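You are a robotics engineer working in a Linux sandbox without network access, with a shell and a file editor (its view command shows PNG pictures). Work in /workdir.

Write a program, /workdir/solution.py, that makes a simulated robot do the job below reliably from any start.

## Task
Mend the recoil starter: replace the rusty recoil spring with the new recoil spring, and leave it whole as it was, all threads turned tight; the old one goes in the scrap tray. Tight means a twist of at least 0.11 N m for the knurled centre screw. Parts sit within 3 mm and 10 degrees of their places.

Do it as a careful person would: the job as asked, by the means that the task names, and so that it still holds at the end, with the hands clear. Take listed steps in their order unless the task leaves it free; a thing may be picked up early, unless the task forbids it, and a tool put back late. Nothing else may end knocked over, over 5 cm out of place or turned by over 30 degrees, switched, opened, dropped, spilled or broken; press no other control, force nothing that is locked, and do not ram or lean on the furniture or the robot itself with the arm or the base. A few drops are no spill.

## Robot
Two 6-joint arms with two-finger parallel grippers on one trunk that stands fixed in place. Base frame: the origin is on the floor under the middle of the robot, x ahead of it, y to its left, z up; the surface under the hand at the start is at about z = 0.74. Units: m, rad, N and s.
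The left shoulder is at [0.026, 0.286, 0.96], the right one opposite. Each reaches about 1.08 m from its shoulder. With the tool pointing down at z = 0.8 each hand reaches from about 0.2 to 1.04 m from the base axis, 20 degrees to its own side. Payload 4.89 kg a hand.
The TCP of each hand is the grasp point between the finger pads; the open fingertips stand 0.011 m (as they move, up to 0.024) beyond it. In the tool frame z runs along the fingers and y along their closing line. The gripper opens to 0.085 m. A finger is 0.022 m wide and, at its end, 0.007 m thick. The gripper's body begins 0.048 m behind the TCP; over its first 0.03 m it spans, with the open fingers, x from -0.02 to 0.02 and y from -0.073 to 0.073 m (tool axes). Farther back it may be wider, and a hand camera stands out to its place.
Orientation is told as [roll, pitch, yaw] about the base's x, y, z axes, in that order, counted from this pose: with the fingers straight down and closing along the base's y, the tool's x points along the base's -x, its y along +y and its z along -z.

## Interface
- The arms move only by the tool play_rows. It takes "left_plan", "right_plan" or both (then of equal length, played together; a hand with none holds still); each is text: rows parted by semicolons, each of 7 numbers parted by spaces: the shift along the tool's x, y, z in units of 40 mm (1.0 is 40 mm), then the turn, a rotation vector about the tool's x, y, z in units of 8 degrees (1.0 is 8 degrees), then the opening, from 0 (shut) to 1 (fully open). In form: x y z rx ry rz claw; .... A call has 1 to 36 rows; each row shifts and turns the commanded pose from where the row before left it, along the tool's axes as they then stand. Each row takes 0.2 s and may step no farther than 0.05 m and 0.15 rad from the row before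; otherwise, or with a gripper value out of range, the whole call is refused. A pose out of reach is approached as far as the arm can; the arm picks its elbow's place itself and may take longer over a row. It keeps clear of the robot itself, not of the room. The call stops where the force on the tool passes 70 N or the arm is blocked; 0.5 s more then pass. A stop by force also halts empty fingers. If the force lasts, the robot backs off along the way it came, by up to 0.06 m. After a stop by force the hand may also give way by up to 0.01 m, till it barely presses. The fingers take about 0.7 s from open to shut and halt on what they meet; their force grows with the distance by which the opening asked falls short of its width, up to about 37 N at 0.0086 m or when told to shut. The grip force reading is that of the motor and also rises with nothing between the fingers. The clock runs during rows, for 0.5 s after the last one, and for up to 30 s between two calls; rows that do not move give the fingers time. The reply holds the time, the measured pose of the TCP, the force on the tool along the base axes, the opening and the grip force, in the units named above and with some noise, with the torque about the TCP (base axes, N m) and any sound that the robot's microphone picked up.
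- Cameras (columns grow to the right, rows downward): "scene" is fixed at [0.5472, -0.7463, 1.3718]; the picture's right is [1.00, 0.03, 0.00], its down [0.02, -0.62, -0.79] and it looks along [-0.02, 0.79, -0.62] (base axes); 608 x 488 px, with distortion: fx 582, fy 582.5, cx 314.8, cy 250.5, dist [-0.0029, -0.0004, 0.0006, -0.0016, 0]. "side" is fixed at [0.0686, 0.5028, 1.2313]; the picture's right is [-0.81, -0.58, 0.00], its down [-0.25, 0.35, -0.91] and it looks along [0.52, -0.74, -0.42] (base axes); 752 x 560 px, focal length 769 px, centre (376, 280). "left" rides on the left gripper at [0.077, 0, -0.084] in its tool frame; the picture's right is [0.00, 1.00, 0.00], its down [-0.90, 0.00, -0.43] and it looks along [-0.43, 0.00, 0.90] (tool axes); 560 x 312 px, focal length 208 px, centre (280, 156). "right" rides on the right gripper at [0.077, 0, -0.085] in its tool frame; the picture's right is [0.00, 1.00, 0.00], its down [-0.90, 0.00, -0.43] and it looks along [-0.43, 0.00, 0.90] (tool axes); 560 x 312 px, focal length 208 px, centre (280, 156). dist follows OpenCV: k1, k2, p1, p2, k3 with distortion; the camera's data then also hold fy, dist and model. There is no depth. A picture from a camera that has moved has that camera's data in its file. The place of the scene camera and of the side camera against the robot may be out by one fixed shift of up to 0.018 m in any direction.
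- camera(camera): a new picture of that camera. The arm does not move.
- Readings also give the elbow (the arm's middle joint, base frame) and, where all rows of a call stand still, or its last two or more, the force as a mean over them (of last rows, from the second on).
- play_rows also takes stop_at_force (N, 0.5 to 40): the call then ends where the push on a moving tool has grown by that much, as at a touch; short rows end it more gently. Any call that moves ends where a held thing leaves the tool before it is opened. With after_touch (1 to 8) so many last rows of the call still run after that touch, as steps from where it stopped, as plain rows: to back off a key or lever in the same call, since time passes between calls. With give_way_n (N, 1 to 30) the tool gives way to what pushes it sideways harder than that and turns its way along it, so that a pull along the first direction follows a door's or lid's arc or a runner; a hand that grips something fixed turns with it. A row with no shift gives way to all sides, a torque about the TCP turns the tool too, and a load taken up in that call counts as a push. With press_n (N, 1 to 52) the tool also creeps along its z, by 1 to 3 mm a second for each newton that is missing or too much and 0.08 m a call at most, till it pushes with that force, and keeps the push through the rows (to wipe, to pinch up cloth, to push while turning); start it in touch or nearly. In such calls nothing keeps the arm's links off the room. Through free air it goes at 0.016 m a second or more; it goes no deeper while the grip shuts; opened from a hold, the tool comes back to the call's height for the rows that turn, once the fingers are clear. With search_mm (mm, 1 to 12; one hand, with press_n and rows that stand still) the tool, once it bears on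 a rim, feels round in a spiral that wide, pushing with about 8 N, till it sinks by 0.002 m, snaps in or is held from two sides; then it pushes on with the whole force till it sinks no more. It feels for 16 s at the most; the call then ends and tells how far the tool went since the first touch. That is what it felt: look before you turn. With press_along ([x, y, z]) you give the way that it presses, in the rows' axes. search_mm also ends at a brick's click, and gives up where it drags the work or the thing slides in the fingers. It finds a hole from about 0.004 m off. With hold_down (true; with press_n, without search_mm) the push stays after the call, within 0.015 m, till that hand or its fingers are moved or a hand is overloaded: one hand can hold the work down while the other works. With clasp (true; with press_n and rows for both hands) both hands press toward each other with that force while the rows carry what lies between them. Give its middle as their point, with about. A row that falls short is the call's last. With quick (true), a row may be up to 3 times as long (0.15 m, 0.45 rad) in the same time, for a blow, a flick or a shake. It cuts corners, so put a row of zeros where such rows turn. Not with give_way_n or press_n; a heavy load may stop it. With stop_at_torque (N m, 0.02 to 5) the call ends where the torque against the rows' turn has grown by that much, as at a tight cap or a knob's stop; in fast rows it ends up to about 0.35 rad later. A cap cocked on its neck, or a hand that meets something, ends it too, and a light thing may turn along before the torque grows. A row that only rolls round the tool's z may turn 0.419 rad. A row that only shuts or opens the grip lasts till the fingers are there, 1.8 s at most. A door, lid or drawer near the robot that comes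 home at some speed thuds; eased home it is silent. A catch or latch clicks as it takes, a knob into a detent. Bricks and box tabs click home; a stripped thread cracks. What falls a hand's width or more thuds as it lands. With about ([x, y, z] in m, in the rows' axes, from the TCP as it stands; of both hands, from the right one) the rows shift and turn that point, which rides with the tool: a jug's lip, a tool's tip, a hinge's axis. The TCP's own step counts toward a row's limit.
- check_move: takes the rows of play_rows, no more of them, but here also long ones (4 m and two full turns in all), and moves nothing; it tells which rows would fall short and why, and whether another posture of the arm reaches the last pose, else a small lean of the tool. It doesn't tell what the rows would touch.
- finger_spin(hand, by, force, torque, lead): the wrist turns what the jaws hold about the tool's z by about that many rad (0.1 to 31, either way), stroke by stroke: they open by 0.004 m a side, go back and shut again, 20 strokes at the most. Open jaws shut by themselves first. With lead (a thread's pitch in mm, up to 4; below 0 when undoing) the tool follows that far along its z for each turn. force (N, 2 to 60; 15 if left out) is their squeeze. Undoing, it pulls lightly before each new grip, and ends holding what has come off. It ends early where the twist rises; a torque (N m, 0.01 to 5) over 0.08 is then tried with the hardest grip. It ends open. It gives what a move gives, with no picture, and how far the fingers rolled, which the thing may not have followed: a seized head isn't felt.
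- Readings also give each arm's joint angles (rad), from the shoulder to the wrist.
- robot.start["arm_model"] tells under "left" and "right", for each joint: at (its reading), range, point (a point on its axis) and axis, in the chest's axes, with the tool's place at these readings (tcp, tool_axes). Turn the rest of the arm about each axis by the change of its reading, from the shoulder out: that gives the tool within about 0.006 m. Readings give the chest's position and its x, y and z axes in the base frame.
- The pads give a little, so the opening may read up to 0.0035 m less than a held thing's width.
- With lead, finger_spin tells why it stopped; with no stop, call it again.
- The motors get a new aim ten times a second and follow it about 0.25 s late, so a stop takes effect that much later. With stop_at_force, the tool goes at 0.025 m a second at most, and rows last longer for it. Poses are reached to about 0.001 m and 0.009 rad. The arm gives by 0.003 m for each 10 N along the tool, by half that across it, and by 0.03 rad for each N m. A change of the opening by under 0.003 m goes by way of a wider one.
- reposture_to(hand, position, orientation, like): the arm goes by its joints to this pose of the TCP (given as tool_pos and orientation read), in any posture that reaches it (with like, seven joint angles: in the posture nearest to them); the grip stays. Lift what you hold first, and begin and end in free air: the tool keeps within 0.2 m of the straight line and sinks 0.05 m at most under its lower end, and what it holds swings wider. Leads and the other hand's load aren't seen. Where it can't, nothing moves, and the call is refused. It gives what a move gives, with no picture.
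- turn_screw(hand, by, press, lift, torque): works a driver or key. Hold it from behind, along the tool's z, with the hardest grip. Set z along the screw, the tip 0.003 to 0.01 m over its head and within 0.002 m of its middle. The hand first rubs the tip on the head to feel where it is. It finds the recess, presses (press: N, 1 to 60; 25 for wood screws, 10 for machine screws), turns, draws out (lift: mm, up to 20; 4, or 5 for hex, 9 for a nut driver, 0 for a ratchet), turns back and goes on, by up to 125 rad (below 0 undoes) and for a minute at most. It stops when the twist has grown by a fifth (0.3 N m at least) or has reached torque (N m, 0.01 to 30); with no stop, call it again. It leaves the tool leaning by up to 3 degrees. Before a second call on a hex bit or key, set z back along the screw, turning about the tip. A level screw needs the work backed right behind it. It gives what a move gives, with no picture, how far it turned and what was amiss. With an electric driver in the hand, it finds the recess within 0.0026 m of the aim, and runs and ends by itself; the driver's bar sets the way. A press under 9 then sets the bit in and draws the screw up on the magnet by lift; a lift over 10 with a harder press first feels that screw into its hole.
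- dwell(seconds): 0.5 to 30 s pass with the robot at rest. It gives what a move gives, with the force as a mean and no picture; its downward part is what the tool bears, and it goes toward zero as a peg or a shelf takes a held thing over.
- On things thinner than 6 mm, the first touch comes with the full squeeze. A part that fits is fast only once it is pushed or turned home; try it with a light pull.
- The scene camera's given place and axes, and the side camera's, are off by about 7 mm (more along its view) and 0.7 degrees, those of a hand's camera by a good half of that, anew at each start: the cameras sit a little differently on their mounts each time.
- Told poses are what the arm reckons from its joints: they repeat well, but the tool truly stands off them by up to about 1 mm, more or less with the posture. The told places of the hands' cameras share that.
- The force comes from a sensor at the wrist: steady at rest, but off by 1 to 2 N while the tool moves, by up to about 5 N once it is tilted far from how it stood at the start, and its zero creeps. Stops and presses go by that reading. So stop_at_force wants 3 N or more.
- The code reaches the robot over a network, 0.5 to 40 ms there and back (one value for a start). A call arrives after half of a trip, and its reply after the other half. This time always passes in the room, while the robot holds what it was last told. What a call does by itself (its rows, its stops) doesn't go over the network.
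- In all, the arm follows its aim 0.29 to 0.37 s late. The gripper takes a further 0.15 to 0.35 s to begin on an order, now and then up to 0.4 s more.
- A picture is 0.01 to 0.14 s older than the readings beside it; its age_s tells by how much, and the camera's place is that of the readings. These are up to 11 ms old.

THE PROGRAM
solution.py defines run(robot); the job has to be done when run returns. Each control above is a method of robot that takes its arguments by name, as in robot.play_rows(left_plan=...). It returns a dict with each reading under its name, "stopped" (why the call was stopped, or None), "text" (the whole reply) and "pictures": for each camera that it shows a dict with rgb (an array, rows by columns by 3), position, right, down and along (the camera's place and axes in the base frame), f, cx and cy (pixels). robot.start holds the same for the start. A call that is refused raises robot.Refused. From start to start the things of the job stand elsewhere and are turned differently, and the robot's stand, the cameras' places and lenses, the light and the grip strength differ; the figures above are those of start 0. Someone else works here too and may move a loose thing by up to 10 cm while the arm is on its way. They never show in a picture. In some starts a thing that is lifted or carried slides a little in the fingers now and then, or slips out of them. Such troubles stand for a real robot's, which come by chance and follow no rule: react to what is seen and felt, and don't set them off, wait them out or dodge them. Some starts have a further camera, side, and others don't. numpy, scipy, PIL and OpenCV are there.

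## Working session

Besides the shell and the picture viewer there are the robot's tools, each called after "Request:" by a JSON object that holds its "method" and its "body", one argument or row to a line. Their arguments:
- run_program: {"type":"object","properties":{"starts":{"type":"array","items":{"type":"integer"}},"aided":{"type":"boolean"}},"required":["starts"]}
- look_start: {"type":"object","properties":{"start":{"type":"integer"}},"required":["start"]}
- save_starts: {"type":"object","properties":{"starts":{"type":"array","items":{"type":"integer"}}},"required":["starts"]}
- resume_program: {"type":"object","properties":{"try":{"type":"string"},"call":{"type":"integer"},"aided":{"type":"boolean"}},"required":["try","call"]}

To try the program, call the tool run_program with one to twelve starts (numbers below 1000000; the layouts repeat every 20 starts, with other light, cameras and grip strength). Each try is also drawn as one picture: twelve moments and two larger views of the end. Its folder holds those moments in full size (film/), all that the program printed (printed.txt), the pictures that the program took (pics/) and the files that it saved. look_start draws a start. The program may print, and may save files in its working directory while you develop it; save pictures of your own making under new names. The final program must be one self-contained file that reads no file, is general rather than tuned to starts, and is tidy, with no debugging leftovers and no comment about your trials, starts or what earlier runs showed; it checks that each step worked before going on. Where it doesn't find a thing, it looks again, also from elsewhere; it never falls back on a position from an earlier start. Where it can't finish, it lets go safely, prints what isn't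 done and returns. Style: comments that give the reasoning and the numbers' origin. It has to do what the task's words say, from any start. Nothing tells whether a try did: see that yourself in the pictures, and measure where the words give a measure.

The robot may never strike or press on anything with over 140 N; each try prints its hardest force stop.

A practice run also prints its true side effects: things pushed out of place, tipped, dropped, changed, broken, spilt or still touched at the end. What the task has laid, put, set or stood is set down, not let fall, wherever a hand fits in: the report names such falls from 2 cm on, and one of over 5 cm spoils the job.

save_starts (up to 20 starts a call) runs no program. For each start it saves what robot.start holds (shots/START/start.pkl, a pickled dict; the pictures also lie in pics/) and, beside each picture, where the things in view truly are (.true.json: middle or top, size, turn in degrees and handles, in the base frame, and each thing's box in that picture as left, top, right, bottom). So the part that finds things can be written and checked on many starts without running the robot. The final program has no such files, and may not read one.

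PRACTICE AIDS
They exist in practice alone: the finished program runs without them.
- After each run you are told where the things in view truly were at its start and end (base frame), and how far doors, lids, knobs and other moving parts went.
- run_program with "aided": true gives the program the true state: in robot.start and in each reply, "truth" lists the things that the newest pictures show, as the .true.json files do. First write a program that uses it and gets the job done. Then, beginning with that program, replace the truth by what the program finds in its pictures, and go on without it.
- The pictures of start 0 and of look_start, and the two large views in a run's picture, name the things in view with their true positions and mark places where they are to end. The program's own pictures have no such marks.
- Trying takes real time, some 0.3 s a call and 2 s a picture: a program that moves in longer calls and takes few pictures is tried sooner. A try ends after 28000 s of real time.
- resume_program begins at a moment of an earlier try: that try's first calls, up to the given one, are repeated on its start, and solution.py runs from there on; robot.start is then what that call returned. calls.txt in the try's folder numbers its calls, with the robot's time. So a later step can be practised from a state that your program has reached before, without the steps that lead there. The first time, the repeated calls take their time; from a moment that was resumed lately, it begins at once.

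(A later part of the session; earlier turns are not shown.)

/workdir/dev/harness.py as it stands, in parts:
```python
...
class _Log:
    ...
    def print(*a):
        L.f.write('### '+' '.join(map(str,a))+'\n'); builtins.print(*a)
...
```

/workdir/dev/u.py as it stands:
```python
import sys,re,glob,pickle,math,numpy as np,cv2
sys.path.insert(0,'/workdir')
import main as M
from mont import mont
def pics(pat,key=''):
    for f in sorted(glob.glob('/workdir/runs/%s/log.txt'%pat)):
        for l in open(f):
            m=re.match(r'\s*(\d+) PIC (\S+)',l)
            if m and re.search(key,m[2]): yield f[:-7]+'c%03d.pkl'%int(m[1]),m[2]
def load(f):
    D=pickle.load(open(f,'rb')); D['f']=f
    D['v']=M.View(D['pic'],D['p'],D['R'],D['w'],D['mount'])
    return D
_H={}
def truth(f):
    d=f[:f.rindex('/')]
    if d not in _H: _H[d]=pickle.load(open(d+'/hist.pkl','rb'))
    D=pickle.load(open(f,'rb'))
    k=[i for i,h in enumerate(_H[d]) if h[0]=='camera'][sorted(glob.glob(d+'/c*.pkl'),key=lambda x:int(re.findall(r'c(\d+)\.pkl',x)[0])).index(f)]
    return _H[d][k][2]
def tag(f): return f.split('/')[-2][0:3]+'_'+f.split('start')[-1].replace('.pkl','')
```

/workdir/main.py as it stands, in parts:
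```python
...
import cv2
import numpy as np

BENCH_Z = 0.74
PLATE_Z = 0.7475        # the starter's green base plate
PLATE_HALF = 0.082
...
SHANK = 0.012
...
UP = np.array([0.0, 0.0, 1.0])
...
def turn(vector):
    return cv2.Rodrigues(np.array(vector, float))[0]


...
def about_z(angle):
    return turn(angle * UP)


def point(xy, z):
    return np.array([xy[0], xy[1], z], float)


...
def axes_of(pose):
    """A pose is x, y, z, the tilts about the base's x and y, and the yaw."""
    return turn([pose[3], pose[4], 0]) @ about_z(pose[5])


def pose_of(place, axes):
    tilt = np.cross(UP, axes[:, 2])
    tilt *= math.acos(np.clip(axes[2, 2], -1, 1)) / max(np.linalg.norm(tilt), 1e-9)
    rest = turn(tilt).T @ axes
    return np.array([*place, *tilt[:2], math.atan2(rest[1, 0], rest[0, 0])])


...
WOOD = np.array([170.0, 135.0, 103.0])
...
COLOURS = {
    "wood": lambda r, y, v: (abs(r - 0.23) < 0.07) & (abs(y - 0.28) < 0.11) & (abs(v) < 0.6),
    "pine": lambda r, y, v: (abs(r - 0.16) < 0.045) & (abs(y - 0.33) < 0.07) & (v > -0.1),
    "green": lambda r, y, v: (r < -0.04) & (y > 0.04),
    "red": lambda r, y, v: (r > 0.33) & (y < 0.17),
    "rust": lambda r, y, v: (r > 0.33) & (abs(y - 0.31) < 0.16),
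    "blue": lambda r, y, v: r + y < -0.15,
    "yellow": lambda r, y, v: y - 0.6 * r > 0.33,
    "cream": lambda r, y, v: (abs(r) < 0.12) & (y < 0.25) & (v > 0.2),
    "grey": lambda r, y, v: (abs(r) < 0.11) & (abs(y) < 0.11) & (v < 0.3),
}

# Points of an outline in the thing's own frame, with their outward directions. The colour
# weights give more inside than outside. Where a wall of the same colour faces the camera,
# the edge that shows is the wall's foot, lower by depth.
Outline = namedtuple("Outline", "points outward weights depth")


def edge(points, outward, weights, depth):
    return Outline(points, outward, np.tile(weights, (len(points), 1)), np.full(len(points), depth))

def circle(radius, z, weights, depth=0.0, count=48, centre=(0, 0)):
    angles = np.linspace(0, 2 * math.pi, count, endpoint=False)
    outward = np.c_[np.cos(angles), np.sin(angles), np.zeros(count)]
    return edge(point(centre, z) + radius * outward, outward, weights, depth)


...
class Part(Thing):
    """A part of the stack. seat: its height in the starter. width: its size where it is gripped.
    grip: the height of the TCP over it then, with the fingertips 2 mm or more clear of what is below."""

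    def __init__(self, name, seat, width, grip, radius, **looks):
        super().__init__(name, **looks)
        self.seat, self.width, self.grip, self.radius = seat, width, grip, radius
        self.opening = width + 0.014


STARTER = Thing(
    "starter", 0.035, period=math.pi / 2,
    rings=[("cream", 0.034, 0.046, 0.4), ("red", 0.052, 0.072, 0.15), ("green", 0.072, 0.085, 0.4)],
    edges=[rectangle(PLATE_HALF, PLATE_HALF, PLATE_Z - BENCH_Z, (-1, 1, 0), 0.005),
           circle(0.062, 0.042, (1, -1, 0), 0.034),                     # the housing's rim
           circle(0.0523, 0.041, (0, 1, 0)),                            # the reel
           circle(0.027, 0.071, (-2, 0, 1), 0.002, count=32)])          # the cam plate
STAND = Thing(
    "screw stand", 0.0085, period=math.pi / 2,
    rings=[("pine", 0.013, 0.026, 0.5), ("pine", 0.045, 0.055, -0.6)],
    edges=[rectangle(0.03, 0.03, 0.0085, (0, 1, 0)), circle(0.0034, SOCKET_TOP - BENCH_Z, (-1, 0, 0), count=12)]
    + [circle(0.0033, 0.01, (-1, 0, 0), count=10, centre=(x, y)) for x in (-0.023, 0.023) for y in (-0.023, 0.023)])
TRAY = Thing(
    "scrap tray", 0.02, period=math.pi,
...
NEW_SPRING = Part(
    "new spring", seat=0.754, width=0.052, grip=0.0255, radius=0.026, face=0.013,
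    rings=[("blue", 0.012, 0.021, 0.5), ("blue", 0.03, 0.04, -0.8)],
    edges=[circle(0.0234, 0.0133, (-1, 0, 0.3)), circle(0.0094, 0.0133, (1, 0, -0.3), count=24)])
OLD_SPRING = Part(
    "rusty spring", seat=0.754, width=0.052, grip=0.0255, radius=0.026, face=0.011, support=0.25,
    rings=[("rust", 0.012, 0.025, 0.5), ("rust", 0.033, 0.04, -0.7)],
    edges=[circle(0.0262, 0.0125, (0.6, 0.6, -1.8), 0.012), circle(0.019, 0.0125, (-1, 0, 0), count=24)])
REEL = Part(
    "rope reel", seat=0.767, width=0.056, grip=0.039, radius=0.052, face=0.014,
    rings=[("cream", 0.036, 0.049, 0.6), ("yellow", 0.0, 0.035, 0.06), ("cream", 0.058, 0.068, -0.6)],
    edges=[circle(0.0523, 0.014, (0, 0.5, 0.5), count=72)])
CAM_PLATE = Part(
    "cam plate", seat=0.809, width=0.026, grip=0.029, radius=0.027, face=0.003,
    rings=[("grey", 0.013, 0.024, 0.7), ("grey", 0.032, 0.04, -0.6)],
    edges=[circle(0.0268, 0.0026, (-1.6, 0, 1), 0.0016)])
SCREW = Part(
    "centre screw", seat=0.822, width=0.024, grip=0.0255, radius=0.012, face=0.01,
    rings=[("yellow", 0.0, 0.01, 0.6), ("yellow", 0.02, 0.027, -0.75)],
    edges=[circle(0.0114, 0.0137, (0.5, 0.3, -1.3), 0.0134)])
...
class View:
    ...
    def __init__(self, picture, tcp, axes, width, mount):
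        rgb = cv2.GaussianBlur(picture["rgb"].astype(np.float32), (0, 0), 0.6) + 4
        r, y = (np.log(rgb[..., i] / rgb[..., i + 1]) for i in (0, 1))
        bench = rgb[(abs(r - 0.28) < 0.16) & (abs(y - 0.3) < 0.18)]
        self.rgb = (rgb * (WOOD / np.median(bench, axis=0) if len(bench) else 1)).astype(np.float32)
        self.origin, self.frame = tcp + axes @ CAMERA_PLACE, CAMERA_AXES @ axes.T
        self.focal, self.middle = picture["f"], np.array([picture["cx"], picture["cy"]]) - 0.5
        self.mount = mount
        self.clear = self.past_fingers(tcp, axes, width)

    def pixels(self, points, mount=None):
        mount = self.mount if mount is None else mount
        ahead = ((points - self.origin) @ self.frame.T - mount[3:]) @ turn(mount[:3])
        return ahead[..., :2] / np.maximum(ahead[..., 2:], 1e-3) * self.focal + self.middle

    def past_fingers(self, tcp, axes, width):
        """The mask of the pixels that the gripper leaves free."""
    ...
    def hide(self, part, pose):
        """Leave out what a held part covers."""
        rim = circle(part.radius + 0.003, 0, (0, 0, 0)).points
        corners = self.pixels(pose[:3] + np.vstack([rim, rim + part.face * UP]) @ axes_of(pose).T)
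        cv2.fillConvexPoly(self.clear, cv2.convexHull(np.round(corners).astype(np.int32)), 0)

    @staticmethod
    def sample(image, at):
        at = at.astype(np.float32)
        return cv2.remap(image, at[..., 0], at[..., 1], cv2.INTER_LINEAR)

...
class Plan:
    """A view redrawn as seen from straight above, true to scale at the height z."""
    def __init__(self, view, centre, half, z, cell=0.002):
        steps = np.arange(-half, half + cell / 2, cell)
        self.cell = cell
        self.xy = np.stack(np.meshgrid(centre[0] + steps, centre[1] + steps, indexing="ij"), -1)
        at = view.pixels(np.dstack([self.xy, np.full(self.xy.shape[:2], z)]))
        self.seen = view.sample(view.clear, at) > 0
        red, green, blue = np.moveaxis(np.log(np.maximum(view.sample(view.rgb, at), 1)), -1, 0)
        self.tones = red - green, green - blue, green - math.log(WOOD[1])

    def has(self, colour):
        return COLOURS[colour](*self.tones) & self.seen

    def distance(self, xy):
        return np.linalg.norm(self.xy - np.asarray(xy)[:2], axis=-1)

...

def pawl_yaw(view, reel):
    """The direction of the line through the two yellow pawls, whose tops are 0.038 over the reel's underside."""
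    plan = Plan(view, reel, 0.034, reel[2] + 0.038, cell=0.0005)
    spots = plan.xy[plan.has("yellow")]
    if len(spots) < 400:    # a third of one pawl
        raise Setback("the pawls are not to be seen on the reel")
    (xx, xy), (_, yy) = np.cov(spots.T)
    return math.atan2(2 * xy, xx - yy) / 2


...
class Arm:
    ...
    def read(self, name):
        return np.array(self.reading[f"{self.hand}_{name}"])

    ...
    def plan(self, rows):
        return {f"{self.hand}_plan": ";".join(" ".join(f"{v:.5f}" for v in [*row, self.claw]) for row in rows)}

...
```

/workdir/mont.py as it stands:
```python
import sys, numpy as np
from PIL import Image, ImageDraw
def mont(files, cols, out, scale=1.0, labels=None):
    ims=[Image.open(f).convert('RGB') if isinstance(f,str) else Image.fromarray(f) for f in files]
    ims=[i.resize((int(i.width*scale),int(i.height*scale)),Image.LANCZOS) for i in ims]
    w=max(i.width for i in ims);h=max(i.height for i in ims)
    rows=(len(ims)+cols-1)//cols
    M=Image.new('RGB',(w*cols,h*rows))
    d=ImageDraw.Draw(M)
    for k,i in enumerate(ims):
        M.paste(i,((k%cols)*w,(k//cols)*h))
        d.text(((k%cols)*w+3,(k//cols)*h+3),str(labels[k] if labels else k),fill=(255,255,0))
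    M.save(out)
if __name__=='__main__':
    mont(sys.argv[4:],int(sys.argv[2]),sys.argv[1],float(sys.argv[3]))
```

View /workdir/m.png

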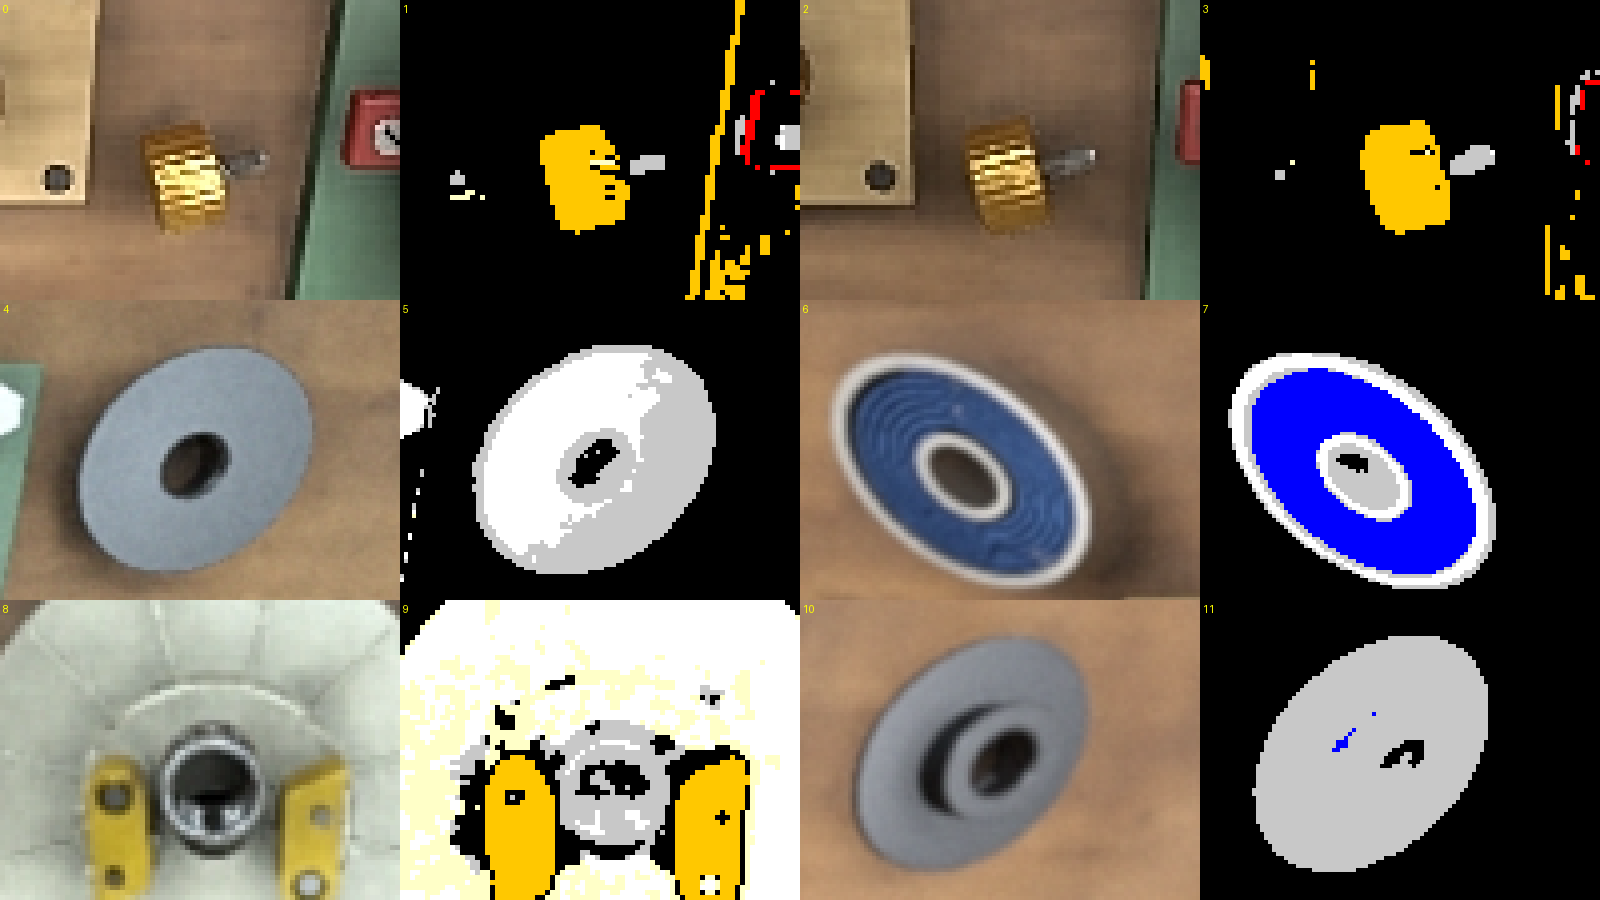

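```bash
cd /workdir && python3 - <<'EOF'
s=open('main.py').read()
def rep(a,b,n=1):
    global s
    assert s.count(a)==n,(a,s.count(a))
    s=s.replace(a,b)
rep('''import numpy as np

BENCH_Z''','''import numpy as np
from scipy.optimize import minimize

BENCH_Z''')
rep('''def point(xy, z):''','''def aslant(heading, angle):
    """The axes of an upright thing that has been tipped by angle toward heading."""
    return about_z(heading) @ turn([0, angle, 0])


def point(xy, z):''')
rep('''    "yellow": lambda r, y, v: y - 0.6 * r > 0.33,
''','''    "yellow": lambda r, y, v: (y - 0.6 * r > 0.33) & (r > 0),
''')
rep('''    "grey": lambda r, y, v: (abs(r) < 0.11) & (abs(y) < 0.11) & (v < 0.3),
}
''','''    "grey": lambda r, y, v: (abs(r) < 0.11) & (abs(y) < 0.11) & (v < 0.3),
    "metal": lambda r, y, v: (abs(r) < 0.13) & (abs(y) < 0.14),
}


def tones(rgb):
    red, green, blue = np.moveaxis(np.log(np.maximum(rgb, 1)), -1, 0)
    return red - green, green - blue, green - math.log(WOOD[1])

''')
rep('''Outline = namedtuple("Outline", "points outward weights depth")
''','''Outline = namedtuple("Outline", "points outward weights depth")

# A part's body is a stack of these, which is how it is known when it does not lie level.
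Cylinder = namedtuple("Cylinder", "colour radius bottom top")
''')
rep('''    grip: the height of the TCP over it then, with the fingertips 2 mm or more clear of what is below."""

    def __init__(self, name, seat, width, grip, radius, **looks):
        super().__init__(name, **looks)
        self.seat, self.width, self.grip, self.radius = seat, width, grip, radius
        self.opening = width + 0.014
''','''    grip: the height of the TCP over it then, with the fingertips 2 mm or more clear of what is below.
    body: its cylinders, from the bottom up."""

    def __init__(self, name, seat, width, grip, body, **looks):
        super().__init__(name, **looks)
        self.seat, self.width, self.grip = seat, width, grip
        self.opening = width + 0.014
        self.body = [Cylinder(*cylinder) for cylinder in body]
        self.widest = max(self.body, key=lambda cylinder: cylinder.radius)
        self.radius, self.middle = self.widest.radius, (self.widest.bottom + self.widest.top) / 2
        self.rims = np.array([[circle(radius, z, (0, 0, 0), count=24).points for z in heights]
                              for _, radius, *heights in body]).reshape(len(body), -1, 3)

    def rims_at(self, pose):
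        """Points round both ends of each cylinder."""
        return pose[:3] + self.rims @ axes_of(pose).T

    def hang(self, pose):
        """How far its lowest point is under its place."""
        return pose[2] - self.rims_at(pose)[..., 2].min()
''')
rep('''    "new spring", seat=0.754, width=0.052, grip=0.0255, radius=0.026, face=0.013,
''','''    "new spring", seat=0.754, width=0.052, grip=0.0255, face=0.013,
    body=[("metal", 0.026, 0, 0.013), ("blue", 0.023, 0.013, 0.013), ("metal", 0.01, 0.013, 0.013)],
''')
rep('''    "rusty spring", seat=0.754, width=0.052, grip=0.0255, radius=0.026, face=0.011, support=0.25,
''','''    "rusty spring", seat=0.754, width=0.052, grip=0.0255, face=0.011, support=0.25,
    body=[("rust", 0.026, 0, 0.013)],
''')
rep('''    "rope reel", seat=0.767, width=0.056, grip=0.039, radius=0.052, face=0.014,
''','''    "rope reel", seat=0.767, width=0.056, grip=0.039, face=0.014,
    body=[("cream", 0.052, 0, 0.014), ("cream", 0.028, 0.014, 0.026)],
''')
rep('''    "cam plate", seat=0.809, width=0.026, grip=0.029, radius=0.027, face=0.003,
''','''    "cam plate", seat=0.809, width=0.026, grip=0.029, face=0.003,
    body=[("metal", 0.027, 0, 0.0026), ("metal", 0.013, 0.0026, 0.012)],
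''')
rep('''    "centre screw", seat=0.822, width=0.024, grip=0.0255, radius=0.012, face=0.01,
''','''    "centre screw", seat=0.822, width=0.024, grip=0.0255, face=0.01,
    body=[("metal", 0.003, -SHANK, 0), ("yellow", 0.012, 0, 0.014)],
''')
rep('''        self.clear = self.past_fingers(tcp, axes, width)
''','''        self.clear = self.past_fingers(tcp, axes, width)
        shades = tones(self.rgb)
        self.has = {colour: test(*shades) for colour, test in COLOURS.items()}
''')
rep('''        rim = circle(part.radius + 0.003, 0, (0, 0, 0)).points
        corners = self.pixels(pose[:3] + np.vstack([rim, rim + part.face * UP]) @ axes_of(pose).T)
        cv2.fillConvexPoly(self.clear, cv2.convexHull(np.round(corners).astype(np.int32)), 0)
''','''        hull = cv2.convexHull(np.round(self.pixels(part.rims_at(pose).reshape(-1, 3))).astype(np.int32))
        cv2.fillConvexPoly(self.clear, hull, 0)
        cv2.polylines(self.clear, [hull], True, 0, 12)      # and 3 mm round it
''')
rep('''        red, green, blue = np.moveaxis(np.log(np.maximum(view.sample(view.rgb, at), 1)), -1, 0)
        self.tones = red - green, green - blue, green - math.log(WOOD[1])
''','''        self.tones = tones(view.sample(view.rgb, at))
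''')
rep('''def pawl_yaw(view, reel):''','''def likeness(views, part, pose):
    """How well a part drawn at pose matches the views, from 0 to 1: the pixels that have the colour
    drawn, over all those drawn and those of its main colour that are left over round about."""
    rims, axis = part.rims_at(pose), axes_of(pose)[:, 2]
    right, total = 0, 10 * len(views)
    for view in views:
        at = view.pixels(rims)
        corner, end = np.clip([at.min((0, 1)) - 6, at.max((0, 1)) + 7], 0, view.clear.shape[::-1]).astype(int)
        window = np.s_[corner[1]:end[1], corner[0]:end[0]]
        clear = view.clear[window] > 0
        if not clear.any():
            continue
        drawn = np.zeros(clear.shape, np.uint8)
        from_above = (view.origin - pose[:3]) @ axis > part.body[-1].bottom
        for index in range(len(rims))[::1 if from_above else -1]:      # the nearest last
            cv2.fillConvexPoly(drawn, cv2.convexHull((16 * (at[index] - corner)).astype(np.int32)), index + 1, shift=4)
        margin = (cv2.dilate(drawn, np.ones((9, 9))) > 0) & (drawn == 0)
        right += sum(np.count_nonzero((drawn == index + 1) & view.has[cylinder.colour][window] & clear)
                     for index, cylinder in enumerate(part.body))
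        total += np.count_nonzero(((drawn > 0) | margin & view.has[part.widest.colour][window]) & clear)
    return right / total


def lumps(views, part, near, within, count=6):
    """The places in space where two or more views agree on a lump of about the part's size and colours."""
    colours = {cylinder.colour for cylinder in part.body if cylinder.radius > part.radius / 2}
    heights, scores = BENCH_Z + np.arange(0.006, 0.09, 0.01), []
    for z in heights:
        plans = [Plan(view, near, within, z) for view in views]
        seen = sum(plan.seen for plan in plans)
        agree = sum(np.any([plan.has(colour) for colour in colours], 0) for plan in plans)
        solid = ((agree == seen) & (seen > 1)).astype(np.float32)
        inner, outer = (cv2.GaussianBlur(solid, (0, 0), size * part.radius / plans[0].cell) for size in (0.6, 1.2))
        scores.append(inner - outer)
    scores = np.array(scores)
    for _ in range(count):
        level, *cell = np.unravel_index(scores.argmax(), scores.shape)
        if scores.max() < 0.05:
            return
        place = point(plans[0].xy[tuple(cell)], heights[level])
        yield place
        scores[:, plans[0].distance(place) < 1.5 * part.radius] = 0


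def fallen_pose(views, part, near, within):
    """The pose of a part that may lie any way up, and its likeness."""

    def posed(middle, axes, change=np.zeros(5)):
        axes = axes @ turn([*change[3:], 0])
        pose = pose_of(middle + change[:3] - part.middle * axes[:, 2], axes)
        pose[2] = max(pose[2], BENCH_Z + part.hang(pose))
        return pose

    def refined(pose):
        axes = axes_of(pose)
        middle = pose[:3] + part.middle * axes[:, 2]
        steps = np.vstack([np.zeros(5), np.diag([0.004, 0.004, 0.004, 0.3, 0.3])])
        best = minimize(lambda change: -likeness(views, part, posed(middle, axes, change)), steps[0],
                        method="Nelder-Mead", options={"initial_simplex": steps, "maxfev": 120})
        return posed(middle, axes, best.x)

    eighths = np.arange(8) * math.pi / 4
    ways = [aslant(heading, tilt) for tilt in eighths[:5] for heading in eighths[:8 if 0 < tilt < 3 else 1]]
    poses = [posed(middle, axes) for middle in lumps(views, part, near, within) for axes in ways]
    if not poses:
        return None, 0.0
    for keep in (16, 5, 2):
        poses = [refined(pose) for pose in sorted(poses, key=lambda pose: -likeness(views, part, pose))[:keep]]
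    return max(((pose, likeness(views, part, pose)) for pose in poses), key=lambda result: result[1])


def pawl_yaw(view, reel):''')
open('main.py','w').write(s)
EOF
cd dev && cat >> u.py <<'EOF'
NM={'new spring':'new recoil spring','rusty spring':'rusty recoil spring','centre screw':'knurled centre screw'}
DZ={'new spring':.0065,'rusty spring':.0065,'rope reel':.018,'cam plate':.006,'centre screw':.001,'friction coil':.008}
def ht(p):
    a=M.axes_of(p)[:,2]; return round(math.degrees(math.atan2(a[1],a[0]))),round(math.degrees(math.acos(np.clip(a[2],-1,1))))
def err(part,p,T):
    t=T[NM.get(part.name,part.name)]
    return ((p[:3]+DZ[part.name]*M.axes_of(p)[:,2]-t['centre'])*1e3).round(1).tolist(),'z%.3f'%t['centre'][2],'head,tilt',ht(p),'true tilt',t.get('tilt'),'yaw',t.get('yaw')
def draw(D,part,p,half=45,size=270):
    v=D['v']; c=v.pixels(p[:3]); k=size/2/half
    A=np.array([[k,0,size/2-k*c[0]],[0,k,size/2-k*c[1]]]); im=cv2.warpAffine(D['pic']['rgb'],A,(size,size))
    for r in v.pixels(part.rims_at(p)):
        cv2.polylines(im,[cv2.convexHull((r@A[:,:2].T+A[:,2]).round().astype(np.int32))],True,(255,0,255),1)
    return im
EOF
cat > t2.py <<'EOF'
from u import *
import time
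for part,fs in [(M.SCREW,['024_start9/c211','024_start9/c218']),(M.CAM_PLATE,['025_start28/c090','025_start28/c094']),(M.SCREW,['024_start9/c215','024_start9/c222']),(M.OLD_SPRING,['025_start21/c169','025_start21/c172'])]:
    try: Ds=[load('/workdir/runs/%s.pkl'%f) for f in fs]
    except Exception as e: print(e); continue
    t=time.time(); p,s=M.fallen_pose([D['v'] for D in Ds],part,Ds[0]['p'],0.2)
    print(part.name,round(s,2),'%.1fs'%(time.time()-t),p is not None and err(part,p,truth(Ds[0]['f'])))
EOF
python3 t2.py
```

```text
centre screw 0.75 1.0s ([-0.5, -0.3, 0.0], 'z0.752', 'head,tilt', (-71, 91), 'true tilt', 90, 'yaw', 15.0)
cam plate 0.95 1.0s ([0.6, -0.6, 9.8], 'z0.746', 'head,tilt', (10, 2), 'true tilt', 180, 'yaw', 152.0)
centre screw 0.55 0.9s ([1.0, -0.7, 0.1], 'z0.752', 'head,tilt', (-74, 90), 'true tilt', 90, 'yaw', 15.0)
[Errno 2] No such file or directory: '/workdir/runs/025_start21/c172.pkl'
```

```bash
cd /workdir && python3 - <<'EOF'
s=open('main.py').read()
def rep(a,b,n=1):
    global s
    assert s.count(a)==n,(a,s.count(a))
    s=s.replace(a,b)
rep('''    def refined(pose):
''','''    def cost(pose):
        # A cam plate on its hub has the outline of one that hovers upright, so height costs a little.
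        return 3 * (pose[2] - part.hang(pose)) - likeness(views, part, pose)

    def refined(pose):
''')
rep('''lambda change: -likeness(views, part, posed(middle, axes, change)), steps[0],''','''lambda change: cost(posed(middle, axes, change)), steps[0],''')
rep('''sorted(poses, key=lambda pose: -likeness(views, part, pose))[:keep]]
    return max(((pose, likeness(views, part, pose)) for pose in poses), key=lambda result: result[1])
''','''sorted(poses, key=cost)[:keep]]
    pose = min(poses, key=cost)
    return pose, likeness(views, part, pose)
''')
open('main.py','w').write(s)
EOF
cd dev && python3 t2.py; cat > t3.py <<'EOF'
from u import *
ims=[];lab=[]
for f,st in list(pics('024*','map_bench'))+list(pics('020*','map_bench'))+list(pics('028*','map_bench')):
    D=load(f); v=D['v']; post=D['post']
    plan=M.Plan(v,post-[0.1,0],0.5,M.BENCH_Z,cell=0.005)
    bare=cv2.medianBlur(plan.has('wood').astype(np.uint8),3)
    room=cv2.distanceTransform(np.pad(bare,1),cv2.DIST_L2,5)[1:-1,1:-1]*0.005
    im=np.dstack([bare*80]*3).astype(np.uint8)
    lane=np.min([np.roll(room,k,1) for k in (0,12,24)],0)
    im[room>0.072]=(120,120,120); im[lane>0.075]=(0,200,0)
    for xy,c in ((post,(255,0,0)),((0.06,0.42),(0,0,255)),((0.3,0),(255,255,0))):
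        im[plan.distance(xy)<0.012]=c
    ims.append(im[::-1,::-1].copy()); lab.append(tag(f))
mont(ims,5,'/workdir/m.png',1.6,lab)
EOF
python3 t3.py
```

```text
centre screw 0.75 1.0s ([-1.0, -0.4, 0.1], 'z0.752', 'head,tilt', (-71, 90), 'true tilt', 90, 'yaw', 15.0)
cam plate 0.95 1.0s ([0.4, -0.5, 0.3], 'z0.746', 'head,tilt', (-172, 179), 'true tilt', 180, 'yaw', 152.0)
centre screw 0.55 1.0s ([-0.4, -1.1, 0.0], 'z0.752', 'head,tilt', (-77, 89), 'true tilt', 90, 'yaw', 15.0)
[Errno 2] No such file or directory: '/workdir/runs/025_start21/c172.pkl'
```

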